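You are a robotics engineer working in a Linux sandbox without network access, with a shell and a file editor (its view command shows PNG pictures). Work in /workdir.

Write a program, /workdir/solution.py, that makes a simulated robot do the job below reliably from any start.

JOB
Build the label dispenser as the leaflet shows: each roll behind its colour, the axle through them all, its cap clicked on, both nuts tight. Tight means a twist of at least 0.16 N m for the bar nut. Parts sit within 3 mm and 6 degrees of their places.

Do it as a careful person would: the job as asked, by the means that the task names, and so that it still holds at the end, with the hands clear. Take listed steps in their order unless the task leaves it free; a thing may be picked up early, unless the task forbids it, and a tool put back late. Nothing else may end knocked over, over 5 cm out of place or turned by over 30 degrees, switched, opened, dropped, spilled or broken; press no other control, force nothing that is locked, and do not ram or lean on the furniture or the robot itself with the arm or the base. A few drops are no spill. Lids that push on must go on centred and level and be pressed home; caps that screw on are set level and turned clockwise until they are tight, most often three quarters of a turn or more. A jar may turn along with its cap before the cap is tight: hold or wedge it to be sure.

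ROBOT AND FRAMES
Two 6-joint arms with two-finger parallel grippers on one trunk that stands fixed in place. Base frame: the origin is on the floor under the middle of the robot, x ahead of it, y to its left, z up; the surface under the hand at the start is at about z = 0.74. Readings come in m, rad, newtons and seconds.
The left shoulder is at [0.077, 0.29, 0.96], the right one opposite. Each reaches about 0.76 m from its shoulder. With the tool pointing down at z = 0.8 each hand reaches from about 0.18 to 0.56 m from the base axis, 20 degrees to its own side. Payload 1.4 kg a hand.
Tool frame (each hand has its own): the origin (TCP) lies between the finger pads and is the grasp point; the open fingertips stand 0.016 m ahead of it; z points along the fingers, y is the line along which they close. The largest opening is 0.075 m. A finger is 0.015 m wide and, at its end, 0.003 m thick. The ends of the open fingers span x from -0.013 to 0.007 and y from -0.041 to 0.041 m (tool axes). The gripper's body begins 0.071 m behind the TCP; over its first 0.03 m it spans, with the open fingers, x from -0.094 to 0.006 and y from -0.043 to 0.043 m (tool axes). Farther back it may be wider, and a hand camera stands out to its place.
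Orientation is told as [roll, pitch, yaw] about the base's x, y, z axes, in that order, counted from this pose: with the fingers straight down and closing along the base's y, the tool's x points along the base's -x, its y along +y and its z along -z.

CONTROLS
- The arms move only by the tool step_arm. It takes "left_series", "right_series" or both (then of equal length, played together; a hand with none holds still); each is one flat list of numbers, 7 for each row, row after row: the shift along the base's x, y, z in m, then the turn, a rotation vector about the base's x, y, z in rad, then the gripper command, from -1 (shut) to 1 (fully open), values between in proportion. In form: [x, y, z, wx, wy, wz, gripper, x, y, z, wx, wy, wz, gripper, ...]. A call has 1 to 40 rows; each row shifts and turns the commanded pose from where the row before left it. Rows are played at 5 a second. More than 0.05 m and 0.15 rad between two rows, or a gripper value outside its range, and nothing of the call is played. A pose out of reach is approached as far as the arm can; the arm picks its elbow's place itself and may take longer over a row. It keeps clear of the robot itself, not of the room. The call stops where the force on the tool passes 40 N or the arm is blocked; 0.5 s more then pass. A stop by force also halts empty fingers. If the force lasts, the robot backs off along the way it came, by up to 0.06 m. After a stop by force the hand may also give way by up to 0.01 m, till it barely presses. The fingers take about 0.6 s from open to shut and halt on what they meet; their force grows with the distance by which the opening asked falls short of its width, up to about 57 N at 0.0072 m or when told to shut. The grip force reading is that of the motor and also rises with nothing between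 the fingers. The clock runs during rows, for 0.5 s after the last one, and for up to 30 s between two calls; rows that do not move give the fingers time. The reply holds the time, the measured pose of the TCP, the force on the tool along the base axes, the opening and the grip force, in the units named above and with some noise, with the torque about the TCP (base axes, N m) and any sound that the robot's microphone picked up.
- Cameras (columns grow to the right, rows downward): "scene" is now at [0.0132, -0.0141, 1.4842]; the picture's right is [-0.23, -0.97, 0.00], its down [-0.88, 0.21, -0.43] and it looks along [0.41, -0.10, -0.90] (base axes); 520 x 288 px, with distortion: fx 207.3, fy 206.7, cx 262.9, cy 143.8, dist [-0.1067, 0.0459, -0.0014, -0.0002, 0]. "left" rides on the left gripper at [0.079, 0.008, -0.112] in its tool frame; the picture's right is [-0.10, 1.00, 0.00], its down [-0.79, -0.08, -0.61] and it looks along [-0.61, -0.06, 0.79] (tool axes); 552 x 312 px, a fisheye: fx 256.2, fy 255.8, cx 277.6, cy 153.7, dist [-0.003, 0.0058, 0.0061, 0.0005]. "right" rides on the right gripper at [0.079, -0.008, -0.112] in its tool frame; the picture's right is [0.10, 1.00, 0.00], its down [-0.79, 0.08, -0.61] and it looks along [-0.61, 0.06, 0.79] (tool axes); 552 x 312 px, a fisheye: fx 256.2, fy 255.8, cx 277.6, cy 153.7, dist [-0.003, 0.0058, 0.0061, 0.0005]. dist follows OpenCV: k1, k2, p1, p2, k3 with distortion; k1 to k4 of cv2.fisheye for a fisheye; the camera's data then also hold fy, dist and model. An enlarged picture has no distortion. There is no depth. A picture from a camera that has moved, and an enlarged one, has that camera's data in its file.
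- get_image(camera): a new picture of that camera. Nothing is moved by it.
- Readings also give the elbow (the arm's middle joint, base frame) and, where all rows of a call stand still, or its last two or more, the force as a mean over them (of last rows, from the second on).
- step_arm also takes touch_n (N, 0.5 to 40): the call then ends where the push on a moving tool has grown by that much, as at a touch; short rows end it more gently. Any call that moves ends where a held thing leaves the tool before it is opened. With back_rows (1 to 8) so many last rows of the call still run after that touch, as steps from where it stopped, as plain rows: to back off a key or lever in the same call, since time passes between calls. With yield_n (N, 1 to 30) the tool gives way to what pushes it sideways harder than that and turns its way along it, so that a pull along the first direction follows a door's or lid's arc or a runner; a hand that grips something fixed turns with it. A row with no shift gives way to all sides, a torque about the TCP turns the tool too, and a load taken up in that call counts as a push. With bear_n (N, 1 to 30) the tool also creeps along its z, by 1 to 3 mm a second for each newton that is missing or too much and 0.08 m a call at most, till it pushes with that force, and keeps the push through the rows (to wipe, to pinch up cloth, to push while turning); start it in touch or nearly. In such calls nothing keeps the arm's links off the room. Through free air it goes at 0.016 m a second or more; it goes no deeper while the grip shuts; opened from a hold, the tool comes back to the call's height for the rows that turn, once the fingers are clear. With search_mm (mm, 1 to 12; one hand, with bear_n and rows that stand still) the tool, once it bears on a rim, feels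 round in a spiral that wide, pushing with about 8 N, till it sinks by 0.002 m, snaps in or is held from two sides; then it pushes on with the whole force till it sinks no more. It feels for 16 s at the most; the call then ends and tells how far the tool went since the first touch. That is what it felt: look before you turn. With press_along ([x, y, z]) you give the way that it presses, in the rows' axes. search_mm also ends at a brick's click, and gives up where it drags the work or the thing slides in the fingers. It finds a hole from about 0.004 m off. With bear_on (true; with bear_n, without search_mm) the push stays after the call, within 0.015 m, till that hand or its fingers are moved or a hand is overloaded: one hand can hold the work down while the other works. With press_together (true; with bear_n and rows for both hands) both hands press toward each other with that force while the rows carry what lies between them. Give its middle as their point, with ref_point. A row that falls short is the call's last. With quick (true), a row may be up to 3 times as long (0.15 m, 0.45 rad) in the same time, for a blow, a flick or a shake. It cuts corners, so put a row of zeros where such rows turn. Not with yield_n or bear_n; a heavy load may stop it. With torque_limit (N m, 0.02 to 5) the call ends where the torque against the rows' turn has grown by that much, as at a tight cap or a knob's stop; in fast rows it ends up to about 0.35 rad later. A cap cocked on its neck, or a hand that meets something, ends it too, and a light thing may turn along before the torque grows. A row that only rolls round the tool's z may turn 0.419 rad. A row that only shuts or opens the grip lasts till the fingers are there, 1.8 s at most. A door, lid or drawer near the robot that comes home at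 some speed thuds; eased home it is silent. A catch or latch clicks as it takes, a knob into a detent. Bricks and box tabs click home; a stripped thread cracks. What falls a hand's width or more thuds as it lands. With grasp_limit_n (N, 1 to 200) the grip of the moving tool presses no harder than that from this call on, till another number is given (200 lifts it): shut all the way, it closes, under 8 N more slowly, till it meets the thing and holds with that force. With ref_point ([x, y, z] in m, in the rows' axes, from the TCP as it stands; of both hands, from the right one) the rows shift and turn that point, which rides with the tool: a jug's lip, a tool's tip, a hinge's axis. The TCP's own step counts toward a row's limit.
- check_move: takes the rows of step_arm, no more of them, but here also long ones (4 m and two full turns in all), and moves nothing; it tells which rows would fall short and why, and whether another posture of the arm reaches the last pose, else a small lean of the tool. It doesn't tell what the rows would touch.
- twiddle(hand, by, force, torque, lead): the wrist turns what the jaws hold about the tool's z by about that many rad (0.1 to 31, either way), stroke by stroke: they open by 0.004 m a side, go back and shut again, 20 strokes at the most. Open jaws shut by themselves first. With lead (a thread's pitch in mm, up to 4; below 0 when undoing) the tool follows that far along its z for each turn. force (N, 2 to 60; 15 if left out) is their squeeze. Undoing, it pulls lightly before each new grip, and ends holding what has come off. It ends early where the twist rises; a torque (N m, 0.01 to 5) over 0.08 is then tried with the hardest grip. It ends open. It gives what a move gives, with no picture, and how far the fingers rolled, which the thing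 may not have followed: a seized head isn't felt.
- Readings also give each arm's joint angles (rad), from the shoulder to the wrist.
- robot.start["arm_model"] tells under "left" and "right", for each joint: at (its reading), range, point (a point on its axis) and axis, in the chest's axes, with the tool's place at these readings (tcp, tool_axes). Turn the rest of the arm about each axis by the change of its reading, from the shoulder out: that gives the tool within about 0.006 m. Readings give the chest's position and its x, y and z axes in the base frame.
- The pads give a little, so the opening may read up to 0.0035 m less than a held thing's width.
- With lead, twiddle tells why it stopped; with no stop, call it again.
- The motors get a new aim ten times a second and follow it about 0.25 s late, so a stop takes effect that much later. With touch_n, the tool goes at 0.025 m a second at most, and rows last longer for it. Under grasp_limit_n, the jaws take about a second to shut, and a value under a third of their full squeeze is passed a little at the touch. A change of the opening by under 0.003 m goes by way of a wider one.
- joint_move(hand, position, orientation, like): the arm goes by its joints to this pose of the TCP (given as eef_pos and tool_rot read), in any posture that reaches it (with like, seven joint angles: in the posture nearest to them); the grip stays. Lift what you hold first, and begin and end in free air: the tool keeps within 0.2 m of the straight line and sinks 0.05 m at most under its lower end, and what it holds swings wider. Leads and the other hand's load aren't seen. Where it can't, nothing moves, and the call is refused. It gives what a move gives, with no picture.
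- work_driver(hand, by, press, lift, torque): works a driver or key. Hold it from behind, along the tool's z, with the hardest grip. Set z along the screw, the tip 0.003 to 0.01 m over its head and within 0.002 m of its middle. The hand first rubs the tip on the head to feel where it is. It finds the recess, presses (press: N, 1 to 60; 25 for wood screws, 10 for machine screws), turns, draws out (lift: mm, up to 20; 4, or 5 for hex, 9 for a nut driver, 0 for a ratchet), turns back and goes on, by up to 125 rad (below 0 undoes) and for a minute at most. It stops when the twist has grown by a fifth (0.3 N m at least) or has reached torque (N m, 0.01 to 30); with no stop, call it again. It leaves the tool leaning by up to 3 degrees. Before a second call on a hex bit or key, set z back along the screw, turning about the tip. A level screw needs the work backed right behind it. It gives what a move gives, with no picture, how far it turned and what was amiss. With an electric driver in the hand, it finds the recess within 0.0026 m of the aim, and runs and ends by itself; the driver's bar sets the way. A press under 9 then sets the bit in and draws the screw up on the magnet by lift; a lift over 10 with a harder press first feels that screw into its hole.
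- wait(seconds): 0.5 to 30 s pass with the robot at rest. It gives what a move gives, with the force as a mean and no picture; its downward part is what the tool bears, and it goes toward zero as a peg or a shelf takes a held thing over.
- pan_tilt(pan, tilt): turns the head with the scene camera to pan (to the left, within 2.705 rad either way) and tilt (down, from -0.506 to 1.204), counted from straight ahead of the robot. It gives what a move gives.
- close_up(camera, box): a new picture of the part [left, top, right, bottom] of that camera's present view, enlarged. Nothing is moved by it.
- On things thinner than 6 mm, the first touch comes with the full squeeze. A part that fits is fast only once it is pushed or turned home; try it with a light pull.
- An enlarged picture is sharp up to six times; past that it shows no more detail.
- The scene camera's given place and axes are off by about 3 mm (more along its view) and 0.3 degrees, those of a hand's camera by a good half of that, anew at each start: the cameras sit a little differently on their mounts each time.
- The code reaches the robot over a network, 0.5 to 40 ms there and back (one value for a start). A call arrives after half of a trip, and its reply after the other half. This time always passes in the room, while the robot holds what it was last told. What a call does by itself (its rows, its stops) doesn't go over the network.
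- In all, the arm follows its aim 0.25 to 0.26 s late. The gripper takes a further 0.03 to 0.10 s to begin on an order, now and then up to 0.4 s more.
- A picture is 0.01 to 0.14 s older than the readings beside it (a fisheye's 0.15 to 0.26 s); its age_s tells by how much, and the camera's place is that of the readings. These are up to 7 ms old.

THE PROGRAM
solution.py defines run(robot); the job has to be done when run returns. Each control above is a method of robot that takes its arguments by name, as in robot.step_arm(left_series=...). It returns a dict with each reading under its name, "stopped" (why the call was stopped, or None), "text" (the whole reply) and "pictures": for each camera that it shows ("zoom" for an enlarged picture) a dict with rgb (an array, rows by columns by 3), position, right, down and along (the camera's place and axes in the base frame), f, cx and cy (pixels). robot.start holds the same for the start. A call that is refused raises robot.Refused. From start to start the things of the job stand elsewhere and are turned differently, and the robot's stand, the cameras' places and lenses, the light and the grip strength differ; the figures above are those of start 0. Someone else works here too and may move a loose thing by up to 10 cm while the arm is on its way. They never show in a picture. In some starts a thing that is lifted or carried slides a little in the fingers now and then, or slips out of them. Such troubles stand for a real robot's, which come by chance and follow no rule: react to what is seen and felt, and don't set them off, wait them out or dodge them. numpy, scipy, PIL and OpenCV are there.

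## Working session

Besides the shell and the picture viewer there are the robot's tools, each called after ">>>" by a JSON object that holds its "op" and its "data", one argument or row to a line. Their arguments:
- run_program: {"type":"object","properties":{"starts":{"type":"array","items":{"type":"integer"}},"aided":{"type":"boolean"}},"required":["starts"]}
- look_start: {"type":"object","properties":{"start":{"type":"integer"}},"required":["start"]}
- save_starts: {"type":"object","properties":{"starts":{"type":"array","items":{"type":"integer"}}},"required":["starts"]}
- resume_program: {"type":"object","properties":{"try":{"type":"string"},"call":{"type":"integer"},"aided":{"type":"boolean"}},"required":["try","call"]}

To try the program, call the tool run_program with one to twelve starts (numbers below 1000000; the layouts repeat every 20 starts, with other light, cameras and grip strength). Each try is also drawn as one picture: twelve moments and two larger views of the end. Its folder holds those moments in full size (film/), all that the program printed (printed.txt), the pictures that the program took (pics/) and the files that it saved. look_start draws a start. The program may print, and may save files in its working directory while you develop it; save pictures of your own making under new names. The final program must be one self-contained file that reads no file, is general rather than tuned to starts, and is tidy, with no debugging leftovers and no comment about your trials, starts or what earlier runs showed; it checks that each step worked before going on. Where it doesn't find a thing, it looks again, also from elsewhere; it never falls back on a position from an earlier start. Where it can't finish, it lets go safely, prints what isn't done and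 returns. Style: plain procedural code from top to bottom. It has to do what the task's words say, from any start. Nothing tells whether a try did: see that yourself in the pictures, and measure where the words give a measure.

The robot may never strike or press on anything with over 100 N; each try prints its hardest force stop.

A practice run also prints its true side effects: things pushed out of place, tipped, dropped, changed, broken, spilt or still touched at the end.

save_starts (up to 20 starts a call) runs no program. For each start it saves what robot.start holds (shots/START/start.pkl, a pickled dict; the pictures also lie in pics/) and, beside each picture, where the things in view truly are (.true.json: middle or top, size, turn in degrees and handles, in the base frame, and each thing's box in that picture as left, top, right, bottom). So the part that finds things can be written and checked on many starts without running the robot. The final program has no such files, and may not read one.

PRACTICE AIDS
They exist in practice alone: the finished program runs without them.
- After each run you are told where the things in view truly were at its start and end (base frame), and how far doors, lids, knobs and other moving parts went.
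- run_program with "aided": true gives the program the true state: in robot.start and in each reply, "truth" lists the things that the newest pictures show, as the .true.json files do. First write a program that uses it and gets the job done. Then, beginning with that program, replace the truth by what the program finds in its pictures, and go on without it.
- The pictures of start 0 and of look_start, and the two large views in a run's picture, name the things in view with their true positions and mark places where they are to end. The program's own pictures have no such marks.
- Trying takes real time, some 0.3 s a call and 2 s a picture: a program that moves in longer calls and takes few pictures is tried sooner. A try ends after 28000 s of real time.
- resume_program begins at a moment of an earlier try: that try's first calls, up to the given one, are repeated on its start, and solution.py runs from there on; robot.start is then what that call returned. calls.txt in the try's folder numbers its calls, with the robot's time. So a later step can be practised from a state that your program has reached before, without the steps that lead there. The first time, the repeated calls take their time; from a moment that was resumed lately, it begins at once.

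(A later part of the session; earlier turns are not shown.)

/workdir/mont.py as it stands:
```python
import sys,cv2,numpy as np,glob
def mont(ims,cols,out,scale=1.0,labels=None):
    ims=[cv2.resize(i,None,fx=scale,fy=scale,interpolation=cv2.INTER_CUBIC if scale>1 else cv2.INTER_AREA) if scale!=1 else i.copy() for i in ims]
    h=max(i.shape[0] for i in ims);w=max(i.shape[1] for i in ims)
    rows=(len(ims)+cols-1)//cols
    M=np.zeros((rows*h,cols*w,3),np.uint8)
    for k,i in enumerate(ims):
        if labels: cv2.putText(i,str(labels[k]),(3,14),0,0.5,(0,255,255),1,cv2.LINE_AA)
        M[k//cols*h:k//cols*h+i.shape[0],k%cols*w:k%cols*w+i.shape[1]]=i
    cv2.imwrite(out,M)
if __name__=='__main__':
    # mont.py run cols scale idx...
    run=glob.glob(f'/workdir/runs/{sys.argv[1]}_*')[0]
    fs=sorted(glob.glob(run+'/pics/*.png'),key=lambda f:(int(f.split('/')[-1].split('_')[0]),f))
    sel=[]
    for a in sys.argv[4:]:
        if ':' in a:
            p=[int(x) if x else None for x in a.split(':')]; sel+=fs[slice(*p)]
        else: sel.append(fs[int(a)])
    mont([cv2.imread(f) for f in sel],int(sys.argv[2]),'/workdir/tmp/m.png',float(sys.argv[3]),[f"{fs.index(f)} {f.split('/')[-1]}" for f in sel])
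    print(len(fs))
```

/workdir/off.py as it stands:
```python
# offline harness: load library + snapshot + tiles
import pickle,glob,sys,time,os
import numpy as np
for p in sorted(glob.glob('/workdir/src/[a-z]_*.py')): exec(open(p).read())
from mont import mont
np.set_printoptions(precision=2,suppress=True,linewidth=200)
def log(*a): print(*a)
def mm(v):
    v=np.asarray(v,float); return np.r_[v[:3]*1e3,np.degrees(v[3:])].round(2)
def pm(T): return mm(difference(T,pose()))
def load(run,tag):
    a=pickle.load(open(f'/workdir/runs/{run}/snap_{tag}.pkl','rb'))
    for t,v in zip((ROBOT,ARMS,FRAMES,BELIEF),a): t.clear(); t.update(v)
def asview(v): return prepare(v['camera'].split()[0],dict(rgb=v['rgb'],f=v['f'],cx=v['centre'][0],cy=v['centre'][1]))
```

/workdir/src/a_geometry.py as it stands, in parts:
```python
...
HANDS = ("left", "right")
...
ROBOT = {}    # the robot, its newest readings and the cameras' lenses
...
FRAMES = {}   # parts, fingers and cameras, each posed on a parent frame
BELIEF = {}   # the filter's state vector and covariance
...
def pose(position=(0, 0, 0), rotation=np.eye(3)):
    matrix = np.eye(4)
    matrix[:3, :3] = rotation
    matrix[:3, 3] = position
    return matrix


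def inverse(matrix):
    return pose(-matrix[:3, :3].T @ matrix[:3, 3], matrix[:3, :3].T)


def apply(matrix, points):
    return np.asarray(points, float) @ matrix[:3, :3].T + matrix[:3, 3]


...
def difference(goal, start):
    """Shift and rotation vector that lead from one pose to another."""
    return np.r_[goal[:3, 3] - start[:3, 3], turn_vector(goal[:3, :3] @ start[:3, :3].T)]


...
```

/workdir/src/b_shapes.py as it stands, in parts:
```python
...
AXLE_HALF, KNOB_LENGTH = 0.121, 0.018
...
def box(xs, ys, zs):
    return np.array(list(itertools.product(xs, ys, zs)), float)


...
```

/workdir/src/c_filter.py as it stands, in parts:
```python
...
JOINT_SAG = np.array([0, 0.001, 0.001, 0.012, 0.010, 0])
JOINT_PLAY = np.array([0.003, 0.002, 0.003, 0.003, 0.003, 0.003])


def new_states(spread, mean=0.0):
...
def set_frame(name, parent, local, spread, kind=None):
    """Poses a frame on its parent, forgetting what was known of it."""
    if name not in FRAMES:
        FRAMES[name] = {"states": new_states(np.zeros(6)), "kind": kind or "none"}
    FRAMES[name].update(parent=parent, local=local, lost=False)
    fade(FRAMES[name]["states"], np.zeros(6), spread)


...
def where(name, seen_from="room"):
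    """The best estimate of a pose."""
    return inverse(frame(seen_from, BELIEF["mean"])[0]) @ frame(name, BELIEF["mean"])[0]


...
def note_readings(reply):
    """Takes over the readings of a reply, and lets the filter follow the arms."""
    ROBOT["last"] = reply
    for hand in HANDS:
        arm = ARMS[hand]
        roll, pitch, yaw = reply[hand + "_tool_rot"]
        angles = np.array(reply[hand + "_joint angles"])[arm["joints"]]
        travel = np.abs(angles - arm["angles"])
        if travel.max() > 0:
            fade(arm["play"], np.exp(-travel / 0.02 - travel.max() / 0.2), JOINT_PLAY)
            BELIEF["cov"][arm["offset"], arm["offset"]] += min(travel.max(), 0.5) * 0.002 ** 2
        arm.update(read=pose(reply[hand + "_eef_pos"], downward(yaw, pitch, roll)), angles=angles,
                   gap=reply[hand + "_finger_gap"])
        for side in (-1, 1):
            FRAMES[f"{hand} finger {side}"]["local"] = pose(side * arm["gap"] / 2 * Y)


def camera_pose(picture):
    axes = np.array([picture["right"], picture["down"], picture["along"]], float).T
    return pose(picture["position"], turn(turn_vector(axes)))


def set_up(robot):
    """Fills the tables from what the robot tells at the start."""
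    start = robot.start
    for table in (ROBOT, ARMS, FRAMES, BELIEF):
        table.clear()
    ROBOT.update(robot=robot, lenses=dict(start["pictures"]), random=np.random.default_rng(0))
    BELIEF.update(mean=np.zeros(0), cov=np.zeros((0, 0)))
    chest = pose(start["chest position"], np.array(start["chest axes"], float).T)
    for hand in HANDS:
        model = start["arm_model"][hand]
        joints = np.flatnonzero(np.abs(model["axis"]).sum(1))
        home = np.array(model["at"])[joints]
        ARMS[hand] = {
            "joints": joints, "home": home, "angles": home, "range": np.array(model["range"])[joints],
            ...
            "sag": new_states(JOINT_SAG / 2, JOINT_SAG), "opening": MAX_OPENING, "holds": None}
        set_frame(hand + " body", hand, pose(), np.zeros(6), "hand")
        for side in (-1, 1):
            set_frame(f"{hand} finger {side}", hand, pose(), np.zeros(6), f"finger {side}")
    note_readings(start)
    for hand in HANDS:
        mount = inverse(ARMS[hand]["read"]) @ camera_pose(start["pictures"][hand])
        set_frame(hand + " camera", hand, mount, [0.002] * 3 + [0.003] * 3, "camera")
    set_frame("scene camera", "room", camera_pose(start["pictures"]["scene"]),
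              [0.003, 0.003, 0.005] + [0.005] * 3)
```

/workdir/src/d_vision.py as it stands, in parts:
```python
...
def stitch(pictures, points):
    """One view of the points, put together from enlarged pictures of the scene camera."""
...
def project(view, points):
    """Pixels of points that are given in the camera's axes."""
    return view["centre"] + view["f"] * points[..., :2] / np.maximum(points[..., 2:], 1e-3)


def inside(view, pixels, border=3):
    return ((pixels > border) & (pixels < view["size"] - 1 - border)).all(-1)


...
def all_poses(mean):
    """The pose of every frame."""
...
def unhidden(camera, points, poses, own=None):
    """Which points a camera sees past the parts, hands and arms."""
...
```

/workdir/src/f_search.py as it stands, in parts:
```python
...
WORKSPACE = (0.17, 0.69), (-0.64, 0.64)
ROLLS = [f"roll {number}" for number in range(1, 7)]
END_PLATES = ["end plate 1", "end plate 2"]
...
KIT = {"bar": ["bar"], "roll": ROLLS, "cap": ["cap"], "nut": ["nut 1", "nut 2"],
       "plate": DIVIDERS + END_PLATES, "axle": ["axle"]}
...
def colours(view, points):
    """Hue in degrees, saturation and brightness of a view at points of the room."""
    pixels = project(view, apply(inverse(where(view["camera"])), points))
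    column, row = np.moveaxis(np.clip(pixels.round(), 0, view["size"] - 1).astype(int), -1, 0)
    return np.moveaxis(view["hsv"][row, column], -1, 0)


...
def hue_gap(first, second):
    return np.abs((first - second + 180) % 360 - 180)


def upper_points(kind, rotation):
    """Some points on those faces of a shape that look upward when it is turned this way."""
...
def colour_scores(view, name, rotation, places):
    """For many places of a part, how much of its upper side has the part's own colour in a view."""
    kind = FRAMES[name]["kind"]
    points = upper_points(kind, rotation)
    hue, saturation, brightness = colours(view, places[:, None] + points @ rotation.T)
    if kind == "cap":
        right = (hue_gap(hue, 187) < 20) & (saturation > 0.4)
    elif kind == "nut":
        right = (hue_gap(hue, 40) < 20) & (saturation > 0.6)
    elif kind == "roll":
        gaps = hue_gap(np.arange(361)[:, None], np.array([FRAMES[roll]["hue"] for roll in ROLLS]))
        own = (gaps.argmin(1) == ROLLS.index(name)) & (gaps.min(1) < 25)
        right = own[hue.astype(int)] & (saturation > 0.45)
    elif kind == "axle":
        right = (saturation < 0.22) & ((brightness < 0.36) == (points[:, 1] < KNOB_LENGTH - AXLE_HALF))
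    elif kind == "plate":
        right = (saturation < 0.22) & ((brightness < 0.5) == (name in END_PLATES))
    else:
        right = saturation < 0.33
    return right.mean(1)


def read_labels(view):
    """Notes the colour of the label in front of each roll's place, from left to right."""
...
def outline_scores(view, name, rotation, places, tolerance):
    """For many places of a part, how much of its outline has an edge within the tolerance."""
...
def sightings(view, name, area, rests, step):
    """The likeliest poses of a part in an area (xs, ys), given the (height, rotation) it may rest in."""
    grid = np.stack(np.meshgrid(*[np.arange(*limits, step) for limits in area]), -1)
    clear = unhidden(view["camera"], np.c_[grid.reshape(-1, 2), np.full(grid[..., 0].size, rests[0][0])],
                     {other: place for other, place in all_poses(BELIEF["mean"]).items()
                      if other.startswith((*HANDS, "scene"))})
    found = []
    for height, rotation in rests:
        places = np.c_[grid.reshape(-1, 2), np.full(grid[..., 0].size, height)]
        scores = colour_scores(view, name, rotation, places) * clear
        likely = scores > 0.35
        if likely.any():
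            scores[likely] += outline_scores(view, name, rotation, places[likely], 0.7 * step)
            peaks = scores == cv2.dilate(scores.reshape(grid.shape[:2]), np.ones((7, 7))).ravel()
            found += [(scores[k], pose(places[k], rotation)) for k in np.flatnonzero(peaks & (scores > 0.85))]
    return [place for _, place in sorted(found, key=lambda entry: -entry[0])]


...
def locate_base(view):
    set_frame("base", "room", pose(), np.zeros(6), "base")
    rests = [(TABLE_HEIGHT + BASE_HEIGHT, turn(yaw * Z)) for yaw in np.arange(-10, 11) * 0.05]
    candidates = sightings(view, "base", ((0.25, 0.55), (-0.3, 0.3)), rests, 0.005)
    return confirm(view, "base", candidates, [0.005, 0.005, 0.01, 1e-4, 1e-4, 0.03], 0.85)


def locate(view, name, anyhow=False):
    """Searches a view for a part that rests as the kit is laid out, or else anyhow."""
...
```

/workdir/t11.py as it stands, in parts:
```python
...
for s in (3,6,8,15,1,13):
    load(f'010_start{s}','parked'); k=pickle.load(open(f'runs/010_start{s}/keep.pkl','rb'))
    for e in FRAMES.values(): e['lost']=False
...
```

View /workdir/tmp/m.png

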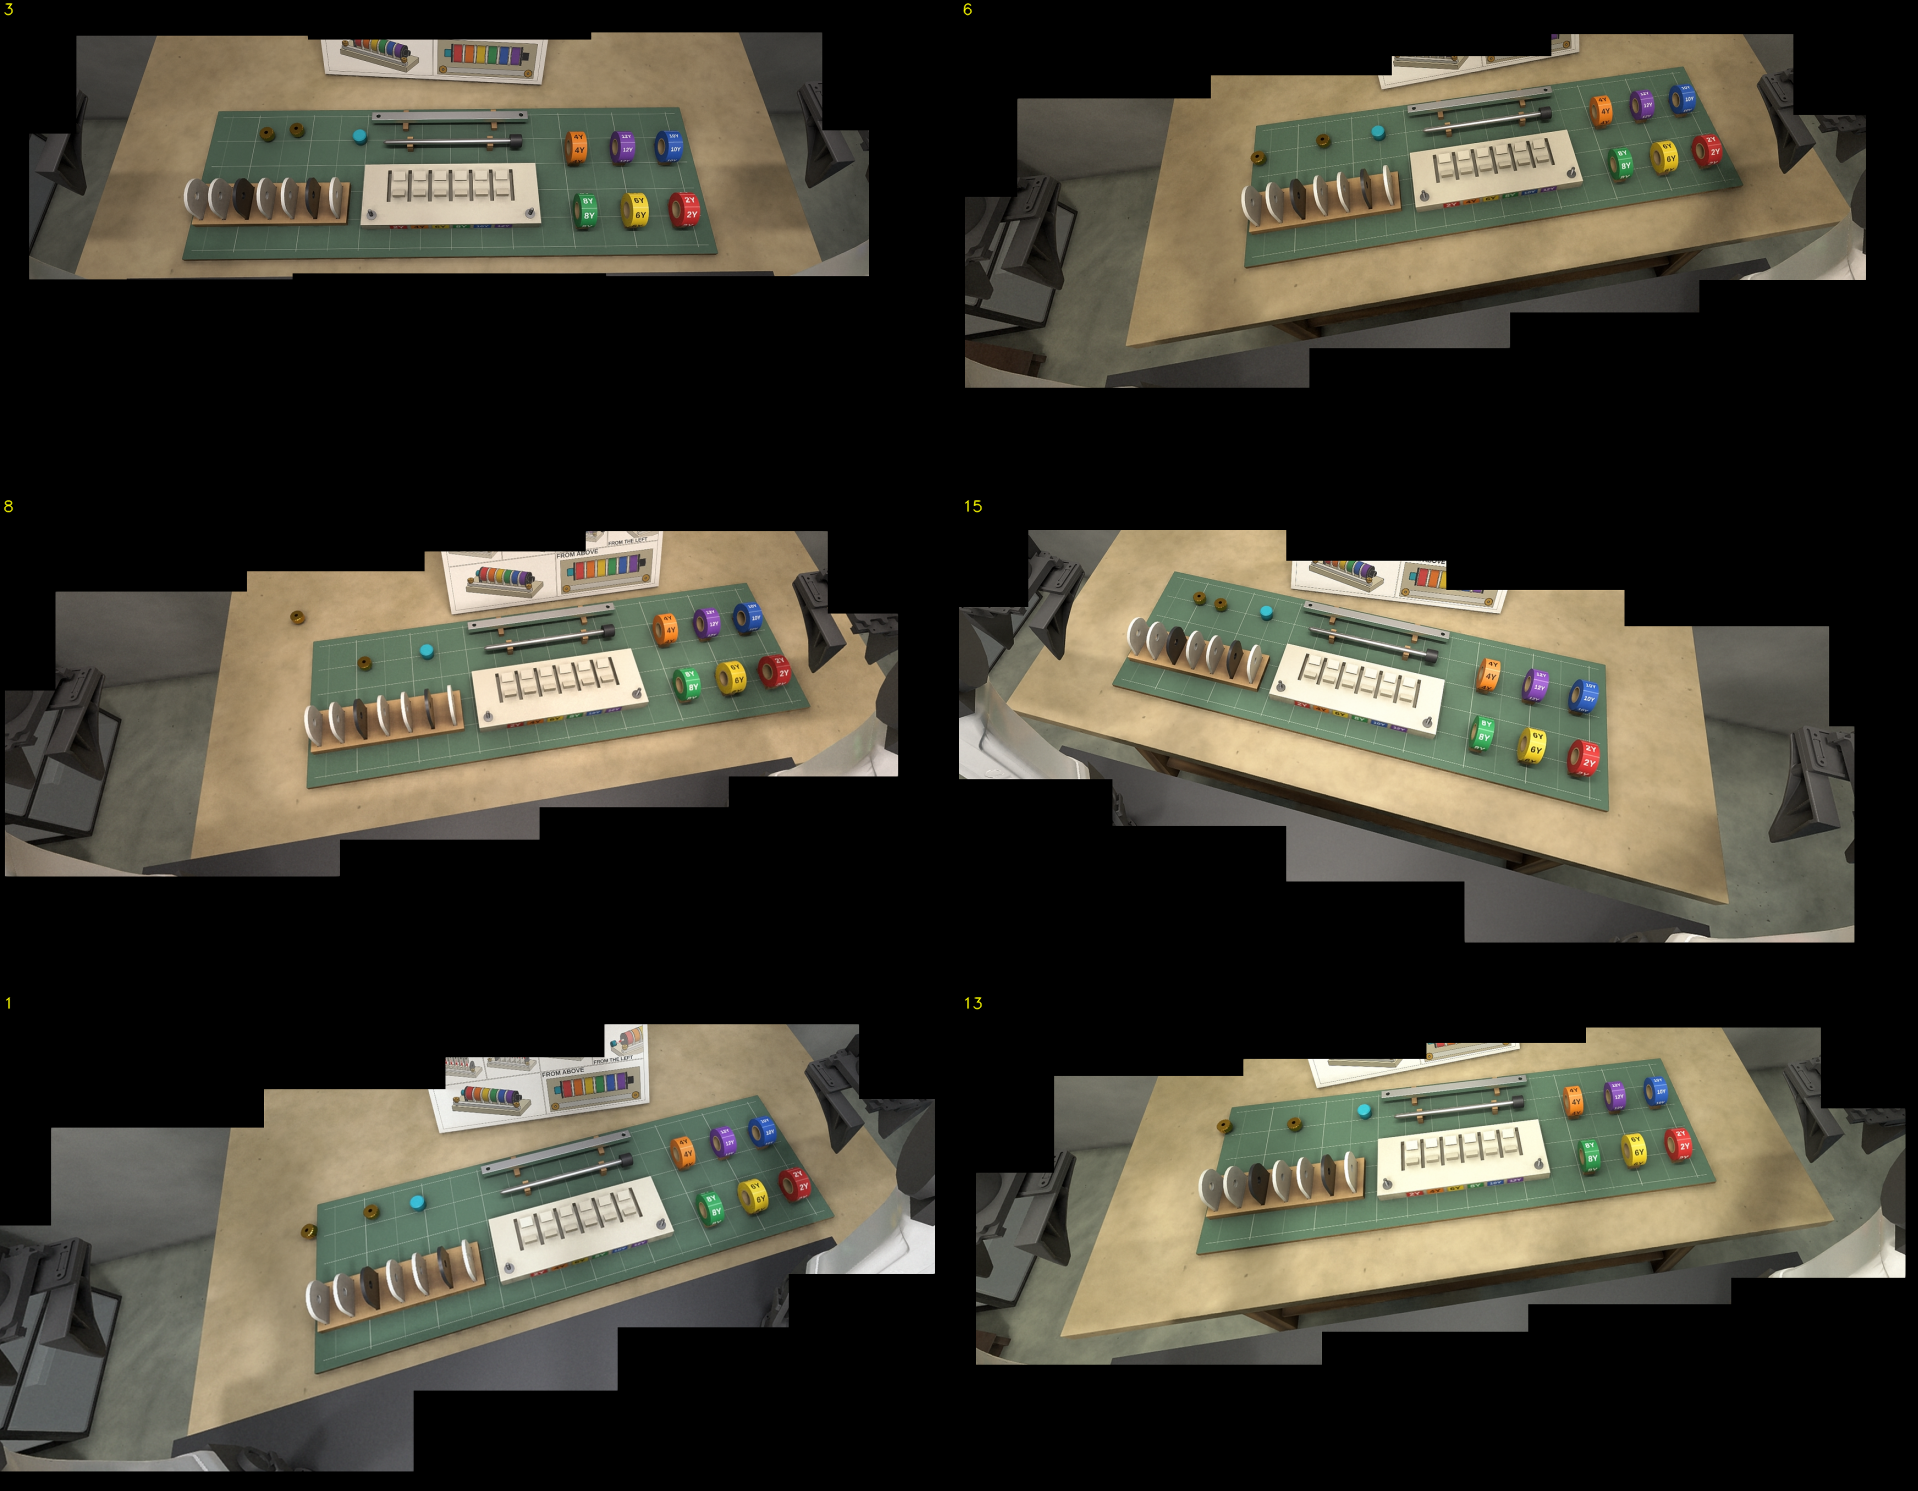

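```bash
cd /workdir && ls runs && grep -n "STROKE\|torque_limit" runs/018_start3/log.txt | cut -c1-330 | tail -22; grep -n "feel_along" -A22 runs/021_start3/log.txt | cut -c1-260 | head -60
```

```text
002_start1
003_start3
004_start3
005_start11
005_start3
005_start5
005_start6
006_start3
007_start3
008_start3
009_start3
010_start1
010_start13
010_start15
010_start3
010_start6
010_start8
011_start3
012_start3
013_start3
014_start3
015_start3
016_start3
017_start3
018_start3
019_start3
020_start3
021_start3
263:#190 t=278.9 step_arm left n=31 d=[   0.06    3.25    0.18   -4.67    5.35 -223.33] {'torque_limit': 0.22, 'grasp_limit_n': 42} p [0.2814, 0.1335, 0.8059] F [-1.2, 3.3, 0.4] M [0.0, 0.09, -0.12] gap 0.023 stopped in row 28 (left hand): the torque grew by the amount asked; the commanded pose is now the measured one
267:STROKE True -0.12 0.0004825408221235672 [ 0.05 -0.09  0.48 -0.15  0.29 -0.  ]
386:#266 t=353.0 step_arm right n=29 d=[   6.98    2.78    1.04   -0.23    3.9  -208.52] {'torque_limit': 0.22, 'grasp_limit_n': 42} p [0.2816, -0.1249, 0.8112] F [1.6, -2.2, 6.1] M [-0.07, 0.0, 0.06] gap 0.0227 
390:STROKE False 0.06 0.00609651622738433 [-0.02 -0.06  6.1   0.07  0.14 -0.  ]
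404:#277 t=373.1 step_arm right n=31 d=[   6.33    3.35    1.04   -0.56    4.32 -223.41] {'torque_limit': 0.22, 'grasp_limit_n': 42} p [0.2826, -0.1258, 0.8127] F [-1.3, -0.9, -0.4] M [-0.06, -0.04, 0.05] gap 0.0227 
408:STROKE False 0.05 0.005466200340276728 [ 0.03 -0.04  5.47  0.2   0.13 -0.  ]
419:#286 t=392.2 step_arm right n=31 d=[   6.35    3.18    1.01   -0.53    4.26 -223.41] {'torque_limit': 0.22, 'grasp_limit_n': 42} p [0.2819, -0.1248, 0.8122] F [0.8, 0.4, 0.3] M [-0.1, -0.05, 0.02] gap 0.0227 
423:STROKE False 0.02 0.004855864804310828 [-0.01 -0.04  4.86  0.08  0.12 -0.  ]
434:#295 t=411.2 step_arm right n=31 d=[   6.39    3.16    1.06   -0.78    4.25 -223.41] {'torque_limit': 0.22, 'grasp_limit_n': 42} p [0.2825, -0.1251, 0.8117] F [3.7, 2.1, 0.6] M [-0.1, 0.04, 0.03] gap 0.0227 
438:STROKE False 0.03 0.0043326141422176945 [ 0.03 -0.04  4.33 -0.1  -0.04 -0.  ]
446:#302 t=428.8 step_arm right n=31 d=[   6.36    3.06    1.05   -0.82    4.2  -223.41] {'torque_limit': 0.22, 'grasp_limit_n': 42} p [0.2818, -0.1249, 0.8114] F [2.3, 0.1, 0.0] M [-0.02, -0.02, 0.05] gap 0.0227 
450:STROKE False 0.05 0.003739269308787929 [ 0.02 -0.01  3.74 -0.07  0.01 -0.  ]
461:#311 t=447.8 step_arm right n=31 d=[   6.43    2.99    1.07   -0.82    4.25 -223.41] {'torque_limit': 0.22, 'grasp_limit_n': 42} p [0.2825, -0.1247, 0.8111] F [4.1, 2.4, -2.0] M [-0.07, 0.08, 0.02] gap 0.0227 
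465:STROKE False 0.02 0.0030155310324053164 [-0.02 -0.    3.02 -0.01  0.03  0.  ]
473:#318 t=465.8 step_arm right n=31 d=[   6.4     2.94    1.03   -0.83    4.14 -223.42] {'torque_limit': 0.22, 'grasp_limit_n': 42} p [0.2824, -0.1258, 0.8089] F [3.9, 2.0, -2.6] M [-0.06, 0.05, 0.03] gap 0.0227 
477:STROKE False 0.03 0.002382855578713594 [ 0.05 -0.03  2.38  0.05  0.06  0.  ]
485:#325 t=483.7 step_arm right n=31 d=[   6.45    2.83    1.03   -0.82    4.15 -223.42] {'torque_limit': 0.22, 'grasp_limit_n': 42} p [0.2823, -0.1256, 0.8079] F [2.8, 1.8, 0.5] M [-0.12, -0.07, 0.02] gap 0.0227 
489:STROKE False 0.02 0.0017813594180143277 [ 0.02 -0.02  1.78 -0.06  0.07  0.  ]
500:#334 t=502.3 step_arm right n=31 d=[   6.54    2.74    1.02   -0.81    4.14 -223.42] {'torque_limit': 0.22, 'grasp_limit_n': 42} p [0.2823, -0.1246, 0.8092] F [3.5, 1.7, 0.9] M [-0.12, 0.17, 0.09] gap 0.0227 
504:STROKE False 0.09 0.0011566977197011163 [ 0.01 -0.01  1.16  0.12  0.08  0.  ]
515:#343 t=521.6 step_arm right n=31 d=[   6.55    2.64    1.02   -0.88    4.09 -223.42] {'torque_limit': 0.22, 'grasp_limit_n': 42} p [0.2812, -0.124, 0.8076] F [-3.8, -1.3, 0.1] M [0.11, -0.19, -0.14] gap 0.0227 stopped in row 27 (right hand): the torque grew by the amount asked; the commanded pose is now the measured one
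519:STROKE True -0.14 0.0006243038581818516 [-0.06 -0.1   0.62  0.05  0.01 -0.  ]
37:>> feel_along left . 0.021 0.004 0.003
38-#1087 t=1153.7 step_arm left n=3 d=[ 0.06 -3.   -0.07  0.    0.    0.  ]  p [0.3315, 0.1414, 0.801] F [0.2, 1.0, 1.4] M [0.05, 0.0, -0.03] gap 0.0227 
39-#1088 t=1154.8 step_arm left n=3 d=[ 0.06 -3.   -0.07  0.    0.    0.  ]  p [0.3307, 0.1373, 0.8009] F [1.6, 0.3, 0.3] M [0.01, 0.03, 0.03] gap 0.0227 
40-#1089 t=1155.9 step_arm left n=3 d=[ 0.06 -3.   -0.07  0.    0.    0.  ]  p [0.3303, 0.1343, 0.8012] F [2.3, 0.4, -1.5] M [-0.01, -0.01, -0.04] gap 0.0227 
41-#1090 t=1157.1 step_arm left n=3 d=[ 0.06 -3.   -0.07  0.    0.    0.  ]  p [0.3315, 0.1318, 0.8009] F [-1.0, 0.6, -2.7] M [-0.09, -0.03, -0.01] gap 0.0227 
42-#1091 t=1158.2 step_arm left n=3 d=[ 0.06 -3.   -0.07  0.    0.    0.  ]  p [0.3317, 0.1287, 0.801] F [3.8, 1.5, -2.6] M [0.01, 0.0, -0.02] gap 0.0227 
43-#1092 t=1159.3 step_arm left n=3 d=[ 0.06 -3.   -0.07  0.    0.    0.  ]  p [0.3318, 0.1269, 0.8009] F [1.0, 2.3, 0.1] M [-0.07, 0.0, -0.04] gap 0.0227 
44-#1093 t=1160.4 step_arm left n=3 d=[ 0.06 -3.   -0.07  0.    0.    0.  ]  p [0.3317, 0.1251, 0.8004] F [2.2, 4.9, 2.2] M [-0.04, 0.02, -0.05] gap 0.0227 
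45-#1094 t=1161.5 step_arm left n=3 d=[ 0.06 -3.   -0.07  0.    0.    0.  ]  p [0.3317, 0.1235, 0.8004] F [2.2, 8.1, 4.6] M [-0.07, 0.0, -0.01] gap 0.0227 
46-#1095 t=1162.7 step_arm left n=3 d=[ 0.06 -3.   -0.07  0.    0.    0.  ]  p [0.3319, 0.1218, 0.8006] F [0.4, 12.0, 8.9] M [-0.06, 0.01, -0.14] gap 0.0227 heard: snap
47:   feel_along -> 4.69
48-   fit12 base ['l'] ok 0.927 82 1.53 moved [-1.7 -1.4  0.8 -0.1  0.1 -0.3]
49-   fit13 cap ['l', 's'] ok 0.917 84 0.83 moved [ 0.  -0.1  0.2 -1.5  0.   0. ]
50-   cap at [ 0.71 -0.73 -0.87 -1.16  0.52  0.86]
51-   TRUE plates -1/93/1 -1/93/2 +0/93/1 +0/93/0 -1/93/2 +0/93/0 +0/93/0  rolls +1/1/90 +1/1/92 +2/1/90 +2/1/90 +1/1/92 +2/1/90 [('axle', [0.332, -0.005, 0.8], 90), ('axle cap', [0.333, 0.114, 0.8], 91)]
52-      est axle [ 0.24 -2.11 28.48 -0.18  0.05 -0.15]
53-#1099 t=1164.0 step_arm left n=2 d=[-0.04 -2.    0.    0.    0.    0.  ]  p [0.3315, 0.1211, 0.8005] F [1.3, 15.7, 11.9] M [-0.09, -0.04, -0.24] gap 0.0227 
54-    right [0.3286, -0.1228, 0.8088] [0.6, -9.3, 8.9] ['stopped', 'text', 't', 'chest position', 'chest axes', 'head pan, tilt', 'truth', 'pictures']
55-   TRUE plates -1/93/2 -1/93/2 -1/93/1 +0/93/1 -1/93/3 +0/93/1 +0/93/0  rolls +1/1/90 +1/1/92 +2/1/91 +2/1/90 +1/1/92 +2/1/91 [('axle', [0.332, -0.005, 0.8], 90), ('axle cap', [0.333, 0.114, 0.8], 91)]
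56-      est axle [-0.1  -1.99 27.86 -0.35  0.08 -0.14]
57-#1101 t=1164.9 step_arm left n=2 d=[-0.04 -2.    0.    0.    0.    0.  ]  p [0.3314, 0.1203, 0.8003] F [0.7, 21.6, 15.5] M [-0.23, -0.05, -0.44] gap 0.0227 
58-    right [0.3288, -0.1229, 0.8088] [-3.1, -12.0, 12.5] ['stopped', 'text', 't', 'chest position', 'chest axes', 'head pan, tilt', 'truth', 'pictures']
59-   TRUE plates -1/93/3 -1/93/3 -1/93/2 -1/93/1 -2/93/4 -1/93/1 +0/93/1  rolls +0/1/91 +1/1/93 +1/1/91 +1/1/91 +0/1/93 +2/1/91 [('axle', [0.332, -0.005, 0.8], 90), ('axle cap', [0.333, 0.114, 0.8], 91)]
60-      est axle [ 0.33 -2.11 27.06 -0.74  0.11 -0.26]
61-#1103 t=1165.9 step_arm left n=2 d=[-0.04 -2.    0.    0.    0.    0.  ]  p [0.3312, 0.1192, 0.8002] F [-2.2, 25.2, 18.8] M [-0.38, -0.13, -0.44] gap 0.0227 
62-    right [0.3287, -0.123, 0.8087] [-1.8, -14.3, 14.8] ['stopped', 'text', 't', 'chest position', 'chest axes', 'head pan, tilt', 'truth', 'pictures']
63-   TRUE plates -2/93/4 -2/93/4 -1/93/3 -1/93/2 -2/93/5 -1/93/2 -1/93/1  rolls -1/1/93 +0/1/94 +1/1/92 +1/1/92 +0/1/94 +1/1/92 [('axle', [0.332, -0.006, 0.8], 90), ('axle cap', [0.333, 0.113, 0.8], 91)]
64-      est axle [ 0.22 -2.3  25.56 -1.42  0.18 -0.25]
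65-#1105 t=1166.8 step_arm left n=2 d=[-0.04 -2.    0.    0.    0.    0.  ]  p [0.3309, 0.1184, 0.8] F [-1.7, 27.7, 20.9] M [-0.42, -0.11, -0.48] gap 0.0227 
66-    right [0.3286, -0.1231, 0.8086] [-2.7, -16.5, 17.3] ['stopped', 'text', 't', 'chest position', 'chest axes', 'head pan, tilt', 'truth', 'pictures']
67-   TRUE plates -3/93/5 -2/93/4 -2/93/3 -2/93/3 -2/93/5 -1/93/3 -1/93/2  rolls -1/1/94 +0/1/94 +0/1/93 +0/1/93 -1/2/95 +1/1/93 [('axle', [0.333, -0.006, 0.8], 90), ('axle cap', [0.333, 0.112, 0.8], 91)]
68-      est axle [ 0.47 -2.46 24.45 -1.93  0.15 -0.43]
69-#1107 t=1167.7 step_arm left n=2 d=[-0.04 -2.    0.    0.    0.    0.  ]  p [0.3309, 0.1179, 0.8001] F [-2.2, 29.0, 21.8] M [-0.46, -0.1, -0.55] gap 0.0227 
```

```bash
cd /workdir && ls start0 start0/pics shots/3 shots/3/pics; python - <<'EOF'
import json,glob
f=glob.glob('/workdir/shots/3/**/*scene*.true.json',recursive=True)
print(f)
d=json.load(open(f[0]))
for t in (d if isinstance(d,list) else d.items()): print(str(t)[:250])
EOF
grep -h "fit.* base" runs/010_start*/log.txt | awk '{print $3,$4,$5,$6,$7}' | sort | head -50; cat exp8.py
```

```text
shots/3:
pics
start.pkl

shots/3/pics:
000_left.json
000_left.png
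000_left.true.json
000_right.json
000_right.png
000_right.true.json
000_scene.json
000_scene.png
000_scene.true.json

start0:
pics

start0/pics:
000_left.json
000_left.png
000_right.json
000_right.png
000_scene.json
000_scene.png
['/workdir/shots/3/pics/000_scene.true.json']
('time_s', 0.0)
('things', [{'name': 'end plate', 'centre': [0.307, 0.332, 0.787], 'size': [0.005, 0.056, 0.072], 'yaw': -90.0, 'tilt': 0, 'foot_top_z': [0.751, 0.823], 'box': [160, 150, 170, 169]}, {'name': 'divider', 'centre': [0.307, 0.406, 0.787], 'size': [0.005
['l'] ok {'share': 0.56, 'count':
['l'] ok {'share': 0.89, 'count':
['l'] ok {'share': 0.93, 'count':
['l'] ok {'share': 0.95, 'count':
['l'] ok {'share': 0.96, 'count':
['l'] ok {'share': 0.96, 'count':
['l'] ok {'share': 0.97, 'count':
['l'] ok {'share': 0.97, 'count':
['l'] ok {'share': 0.97, 'count':
['l'] ok {'share': 0.97, 'count':
['l'] ok {'share': 0.98, 'count':
['l'] ok {'share': 0.98, 'count':
['l'] ok {'share': 0.98, 'count':
['l'] ok {'share': 0.98, 'count':
['l'] ok {'share': 0.98, 'count':
['l'] ok {'share': 0.98, 'count':
['l'] ok {'share': 0.98, 'count':
['l'] ok {'share': 0.99, 'count':
['r'] ok {'share': 0.97, 'count':
['r'] ok {'share': 0.97, 'count':
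['r'] ok {'share': 0.97, 'count':
['r'] ok {'share': 0.97, 'count':
['r'] ok {'share': 0.97, 'count':
['r'] ok {'share': 0.97, 'count':
['r'] ok {'share': 0.97, 'count':
['r'] ok {'share': 0.97, 'count':
['r'] ok {'share': 0.97, 'count':
['r'] ok {'share': 0.98, 'count':
['r'] ok {'share': 0.98, 'count':
['r'] ok {'share': 0.98, 'count':
['r'] ok {'share': 0.98, 'count':
['r'] ok {'share': 0.98, 'count':
['r'] ok {'share': 0.99, 'count':
['r'] ok {'share': 0.99, 'count':
['r'] ok {'share': 0.99, 'count':
['r'] ok {'share': 1.0, 'count':
['s'] ok {'share': 0.98, 'count':
['s'] ok {'share': 0.99, 'count':
['s'] ok {'share': 0.99, 'count':
['s'] ok {'share': 0.99, 'count':
['s'] ok {'share': 1.0, 'count':
['s'] ok {'share': 1.0, 'count':


def run(robot):
    restore(robot,'/workdir/runs/015_start3/snap_stuck.pkl')
    hand='left'; name='plate 1'; k=-2
    seat=pose((0,k*SLOT_PITCH,AXLE_HEIGHT))
    def check():
        v=look(hand,[apply(where('base'),seat[:3,3]-0.015*Z)],0.05)
        fit('base',[v]); fit(name,[v]); log('plate',pm(inverse(seat)@where(name,'base'))); return v
    keepv('stuck',check())
    for j in range(8):
        play(hand,[np.r_[-0.003*Z,0,0,0]],settle=2); v=check()
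        if ROBOT['last']['left_wrist_force'][2]>14: break
    keepv('down',v)
    let_go(hand,0.02,'base'); keepv('free',check())
    travel(hand,PARK[hand])
    snap('plates')
```

View /workdir/start0/pics/000_scene.png

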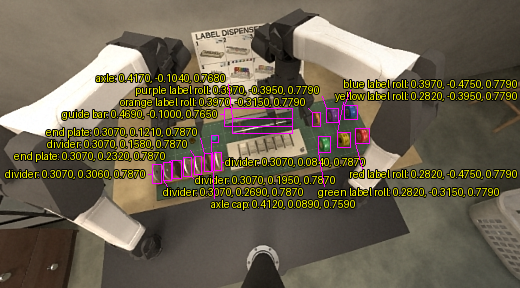

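```bash
cd /workdir && cp -r src src_bak2 && python - <<'EOF'
import re
def sub(path, old, new, count=1):
    s=open(path).read()
    assert s.count(old)>=1, (path, old)
    open(path,'w').write(s.replace(old,new,count))

# --- filter: sounds, head
sub('src/c_filter.py','''    ROBOT["last"] = reply
''','''    ROBOT["last"] = reply
    ROBOT["heard"] += str(reply.get("heard", ""))
''')
sub('src/c_filter.py','random=np.random.default_rng(0))','random=np.random.default_rng(0), heard="")')
sub('src/c_filter.py','''    set_frame("scene camera", "room", camera_pose(start["pictures"]["scene"]),
              [0.003, 0.003, 0.005] + [0.005] * 3)
''','''    set_frame("scene camera", "room", camera_pose(start["pictures"]["scene"]), SCENE_CAMERA_ERROR)
''')
sub('src/c_filter.py','''JOINT_PLAY = np.array([0.003, 0.002, 0.003, 0.003, 0.003, 0.003])
''','''JOINT_PLAY = np.array([0.003, 0.002, 0.003, 0.003, 0.003, 0.003])
SCENE_CAMERA_ERROR = np.array([0.003, 0.003, 0.005, 0.005, 0.005, 0.005])
''')

# --- search
sub('src/f_search.py','''    if kind == "cap":
        right =''','''    grey = (saturation < 0.24) & ((saturation < 0.12) | (hue_gap(hue, 125) > 45))
    if kind == "cap":
        right =''')
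sub('src/f_search.py','''        right = (saturation < 0.22) & ((brightness < 0.36) == (points[:, 1] < KNOB_LENGTH - AXLE_HALF))
    elif kind == "plate":
        right = (saturation < 0.22) & ((brightness < 0.5) == (name in END_PLATES))
    else:
        right = saturation < 0.33
''','''        right = grey & ((brightness < 0.38) | (points[:, 1] > KNOB_LENGTH - AXLE_HALF))
    elif kind == "plate":
        right = grey & ((brightness < 0.5) == (name in END_PLATES))
    elif kind == "bar":
        right = grey
    else:
        right = saturation < 0.33
''')
sub('src/f_search.py','''    clear = unhidden(view["camera"], np.c_[grid.reshape(-1, 2), np.full(grid[..., 0].size, rests[0][0])],
                     {other: place for other, place in all_poses(BELIEF["mean"]).items()
                      if other.startswith((*HANDS, "scene"))})
    found = []
    for height, rotation in rests:
        places = np.c_[grid.reshape(-1, 2), np.full(grid[..., 0].size, height)]
        scores = colour_scores(view, name, rotation, places) * clear
        likely = scores > 0.35
        if likely.any():
            scores[likely] += outline_scores(view, name, rotation, places[likely], 0.7 * step)
''','''    ground = np.c_[grid.reshape(-1, 2), np.full(grid[..., 0].size, rests[0][0])]
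    robot = {other: place for other, place in all_poses(BELIEF["mean"]).items()
             if other.startswith((*HANDS, "scene"))}
    clear = inside(view, project(view, apply(inverse(where(view["camera"])), ground)))
    clear[clear] = unhidden(view["camera"], ground[clear], robot)
    found = []
    for height, rotation in rests:
        places, scores = ground * (1, 1, 0) + height * Z, np.zeros(len(ground))
        scores[clear] = colour_scores(view, name, rotation, places[clear])
        likely = scores > 0.35
        if likely.any():
            scores[likely] += outline_scores(view, name, rotation, places[likely], 0.7 * step)
''')
sub('src/f_search.py','''    set_frame("base", "room", pose(), np.zeros(6), "base")
    rests =''','''    rests =''')
EOF
cat > t2.py <<'EOF'
exec(open('off.py').read())
for s in (3,6,8,15,1,13):
    load(f'010_start{s}','parked'); k=pickle.load(open(f'runs/010_start{s}/keep.pkl','rb'))
    for e in FRAMES.values(): e['lost']=False
    T={n:(FRAMES[n]['kind'],where(n),FRAMES[n].get('dark')) for n in FRAMES if FRAMES[n]['kind'] in('base','bar','axle','plate','roll','cap')}
    for n in T: del FRAMES[n]
    set_frame("base", "room", pose(), np.zeros(6), "base")
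    v=stitch([dict(rgb=t['rgb'],f=t['f'],cx=t['centre'][0],cy=t['centre'][1]) for t in k['tiles']],box(*WORKSPACE,(0.74,0.82)))
    t0=time.time()
    print(s,v['size'],'base',locate_base(v),round(FRAMES['base']['share'],2),mm(difference(where('base'),T['base'][1])),round(time.time()-t0,1))
    set_frame('leaflet','base',pose(),np.zeros(6),'leaflet')
    for kind,names in KIT.items():
        for n in names: set_frame(n,'room',pose(),np.zeros(6),kind); FRAMES[n]['lost']=True
    print('  labels',read_labels(v),[round(FRAMES[n]['hue']) for n in ROLLS])
    for kind,names in KIT.items():
        t0=time.time(); out=[]
        for n in names:
            ok=locate(v,n)
            d=min([(np.linalg.norm(where(n,'base')[:3,3]-(inverse(T['base'][1])@T[m][1])[:3,3]),m+('D' if T[m][2] else '')) for m in T if T[m][0]==kind] or [(0,'')])
            cs=colour_scores(v,n,where(n)[:3,:3],where(n)[None,:3,3])[0]
            out.append(f"{'' if ok else 'FAIL'} {FRAMES[n].get('share',0):.2f} {d[0]*1e3:.1f} {d[1].replace('plate ','p').replace(' roll','')}"+f" c{cs:.2f}"+(f" {pm(where(n,'base'))[:3]}" if kind=='nut' else ''))
        print('  ',kind,round(time.time()-t0,1),' |'.join(out))
EOF
python t2.py
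```

```text
3 [1636  527] base True 1.0 [-0.87  0.85  0.05  0.   -0.    0.07] 3.5
  labels True [5, 27, 50, 134, 218, 267]
   bar 1.3  0.97 1.9 bar c1.00
   roll 5.9  0.89 1.2 red c0.90 | 0.98 0.3 orange c0.97 | 0.94 0.6 yellow c1.00 | 0.94 0.3 green c0.75 | 0.88 1.0 blue c0.82 | 0.91 0.8 purple c0.72
   cap 0.7  0.93 2.7 cap c1.00
   nut 1.8  0.94 0.0  c0.82 [115.93 274.43 -21.61] | 0.96 0.0  c0.78 [108.13 326.49 -21.73]
   plate 8.1  0.82 0.4 p3 c1.00 | 0.79 0.2 p4 c1.00 | 0.77 0.5 p7 c1.00 | 0.76 0.3 p6 c1.00 | 0.86 1.3 p1 c0.95 | 0.77 0.4 p2D c0.90 | 0.77 0.8 p5D c0.88
   axle 1.8  0.54 1.7 axle c0.93
6 [1662  740] base True 0.98 [-4.6  -2.74  2.58  0.   -0.   -0.45] 3.4
  labels True [6, 26, 46, 122, 218, 285]
   bar 1.2  0.98 1.5 bar c1.00
   roll 4.9  0.94 1.2 red c0.88 | 0.98 0.2 orange c0.97 | 0.95 0.2 yellow c0.97 | 0.85 1.4 green c0.68 | 0.92 1.8 blue c0.88 | 0.91 1.5 purple c0.62
   cap 0.7  0.96 2.6 cap c0.97
   nut 1.8  0.95 0.0  c0.80 [ 83.65 415.38 -22.24] | 0.95 0.0  c0.72 [100.42 300.23 -22.02]
   plate 7.2  0.89 1.8 p1 c1.00 | 0.90 1.0 p3 c1.00 | 0.78 0.4 p6 c0.97 | 0.80 0.9 p4 c0.95 | 0.74 0.6 p7 c0.97 | 0.76 0.3 p5D c0.80 | 0.90 1.1 p2D c0.80
   axle 1.7  0.78 3.3 axle c0.97
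8 [1649  722] base True 0.99 [-4.81  3.88 -4.65  0.    0.   -0.23] 2.9
  labels True [8, 25, 47, 126, 220, 279]
   bar 1.2  0.99 1.5 bar c1.00
   roll 4.6  0.88 1.3 red c0.93 | 0.93 0.5 orange c1.00 | 0.94 0.7 yellow c1.00 | 0.86 0.7 green c0.70 | 0.90 1.6 blue c0.85 | 0.90 2.3 purple c0.65
   cap 0.9  0.95 2.3 cap c0.97
   nut 1.5  0.94 0.0  c0.78 [ 93.66 332.69 -21.72] | 0.97 0.0  c0.62 [217.92 458.08 -22.43]
   plate 7.6  0.89 0.9 p4 c1.00 | 0.84 0.4 p3 c1.00 | 0.78 0.8 p7 c1.00 | 0.77 1.1 p6 c1.00 | 0.81 3.2 p1 c0.85 | 0.74 1.1 p5D c0.88 | 0.80 0.5 p2D c0.65
   axle 1.6  0.86 3.5 axle c0.90
15 [1643  849] base True 0.99 [-4.54 -0.57  0.16 -0.   -0.   -0.13] 3.1
  labels True [7, 27, 49, 126, 219, 277]
   bar 1.1  0.99 2.3 bar c1.00
   roll 4.7  0.91 2.1 red c0.82 | 0.99 0.4 orange c0.93 | 0.99 0.3 yellow c0.97 | 0.91 1.7 green c0.72 | 0.91 1.2 blue c0.85 | 0.91 1.0 purple c0.62
   cap 0.7  0.96 2.3 cap c0.90
   nut 1.7  0.97 0.0  c0.55 [103.53 345.94 -21.48] | 0.96 0.0  c0.55 [ 99.88 300.04 -21.92]
   plate 7.8  0.78 0.7 p3 c1.00 | 0.77 0.5 p7 c1.00 | 0.78 0.2 p6 c1.00 | 0.77 0.7 p1 c1.00 | 0.75 0.6 p4 c1.00 | 0.77 1.0 p2D c0.80 | 0.78 0.1 p5D c0.78
   axle 1.7  0.66 3.4 axle c0.75
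1 [1700  903] base True 1.0 [-0.43  0.65 -5.09  0.   -0.    0.24] 3.3
  labels True [5, 26, 51, 134, 220, 268]
   bar 1.0  0.98 1.1 bar c1.00
   roll 4.5  0.90 1.2 red c0.82 | 0.90 0.6 orange c1.00 | 0.94 1.3 yellow c1.00 | 0.86 0.3 green c0.78 | 0.83 0.2 blue c0.88 | 0.90 0.6 purple c0.70
   cap 0.9  0.89 2.5 cap c1.00
   nut 1.6  1.00 0.0  c0.60 [116.01 335.2  -21.76] | 0.64 0.0  c0.55 [110.26 437.16 -22.07]
   plate 7.3  0.87 1.0 p1 c1.00 | 0.83 2.1 p3 c0.97 | 0.80 1.1 p4 c1.00 | 0.76 0.8 p6 c1.00 | 0.78 0.7 p7 c1.00 | 0.76 0.3 p5D c0.90 |FAIL 0.16 851.4 p1 c1.00
   axle 1.7  0.84 2.0 axle c0.95
13 [1743  711] base True 0.98 [ 1.32  4.44  0.69  0.   -0.    0.43] 3.3
  labels True [7, 28, 50, 125, 219, 278]
   bar 1.3  0.98 1.6 bar c1.00
   roll 4.7  0.89 0.8 red c0.82 | 0.98 0.6 orange c0.95 | 0.96 0.1 yellow c1.00 | 0.84 0.4 green c0.70 | 0.92 1.4 blue c0.85 | 0.90 0.7 purple c0.68
   cap 0.7  0.95 1.9 cap c0.93
   nut 1.5  0.98 0.0  c0.80 [114.41 427.29 -22.36] | 0.93 0.0  c0.70 [100.06 300.11 -22.03]
   plate 8.6  0.88 1.0 p1 c0.95 | 0.82 0.3 p3 c1.00 | 0.78 0.6 p4 c1.00 | 0.79 0.4 p7 c1.00 | 0.76 0.2 p6 c0.97 | 0.71 1.2 p5D c0.85 | 0.77 0.3 p2D c0.75
   axle 1.8  0.68 3.5 axle c0.70
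```

```bash
cd /workdir && cat > t12.py <<'EOF'
exec(open('off.py').read())
ims=[]
for s in (1,3,8):
    load(f'010_start{s}','parked'); k=pickle.load(open(f'runs/010_start{s}/keep.pkl','rb'))
    for e in FRAMES.values(): e['lost']=False
    T={n:(FRAMES[n]['kind'],where(n),FRAMES[n].get('dark')) for n in FRAMES if FRAMES[n]['kind'] in('base','bar','axle','plate','roll','cap')}
    for n in T: del FRAMES[n]
    set_frame("base", "room", pose(), np.zeros(6), "base")
    v=stitch([dict(rgb=t['rgb'],f=t['f'],cx=t['centre'][0],cy=t['centre'][1]) for t in k['tiles']],box(*WORKSPACE,(0.74,0.82)))
    locate_base(v)
    off=where('base')@inverse(T['base'][1])
    for n in ('plate 2','axle'):
        P=off@T[n][1]
        pts=apply(P,upper_points(T[n][0],np.eye(3)))
        if n=='plate 2': print(s,colours(v,pts).round(2)[:,:20])
        px=project(v,apply(inverse(where('scene camera')),pts))
        c=px.mean(0).astype(int); r=50 if n!='axle' else 150
        im=cv2.resize(np.ascontiguousarray(v['rgb'][c[1]-50:c[1]+50,c[0]-r:c[0]+r,::-1]),None,fx=4,fy=4,interpolation=cv2.INTER_CUBIC)
        for u,w in (px-c+(r,50)+0.5)*4: cv2.circle(im,(int(u),int(w)),1,(0,0,255),-1)
        ims.append(im)
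cv2.imwrite('tmp/m.png',np.vstack([np.hstack(ims[i:i+2]) for i in (0,2,4)]))
EOF
python t12.py
```

```text
1 [[ 30.     0.   200.   162.86   0.   195.    10.    34.29 300.   285.     0.    33.75  34.29  27.27  33.   330.   120.   125.45 220.   240.  ]
 [  0.08   0.02   0.04   0.12   0.03   0.07   0.07   0.05   0.03   0.03   0.02   0.19   0.1    0.12   0.28   0.07   0.03   0.14   0.03   0.02]
 [  0.38   0.36   0.31   0.23   0.53   0.23   0.35   0.52   0.24   0.53   0.49   0.34   0.28   0.36   0.28   0.23   0.24   0.32   0.36   0.22]]
3 [[ 30.    20.   330.    75.     0.    60.    10.     0.     0.   348.     0.    20.    25.    21.82  31.58 270.    40.    72.   320.   270.  ]
 [  0.15   0.1    0.04   0.08   0.05   0.02   0.1    0.01   0.     0.05   0.01   0.1    0.21   0.2    0.58   0.04   0.12   0.18   0.04   0.04]
 [  0.22   0.24   0.2    0.2    0.4    0.18   0.25   0.27   0.18   0.39   0.3    0.23   0.22   0.22   0.13   0.18   0.2    0.22   0.27   0.19]]
8 [[ 26.25  20.     0.    36.    24.71  48.    26.67  20.    24.    25.71  24.    28.    36.    21.43  48.     0.    82.5  104.    30.    60.  ]
 [  0.16   0.13   0.06   0.08   0.1    0.09   0.11   0.09   0.08   0.09   0.12   0.29   0.15   0.15   0.09   0.06   0.13   0.16   0.1    0.02]
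 [  0.38   0.36   0.31   0.25   0.66   0.22   0.33   0.5    0.25   0.61   0.5    0.4    0.25   0.36   0.22   0.25   0.24   0.37   0.4    0.22]]
```

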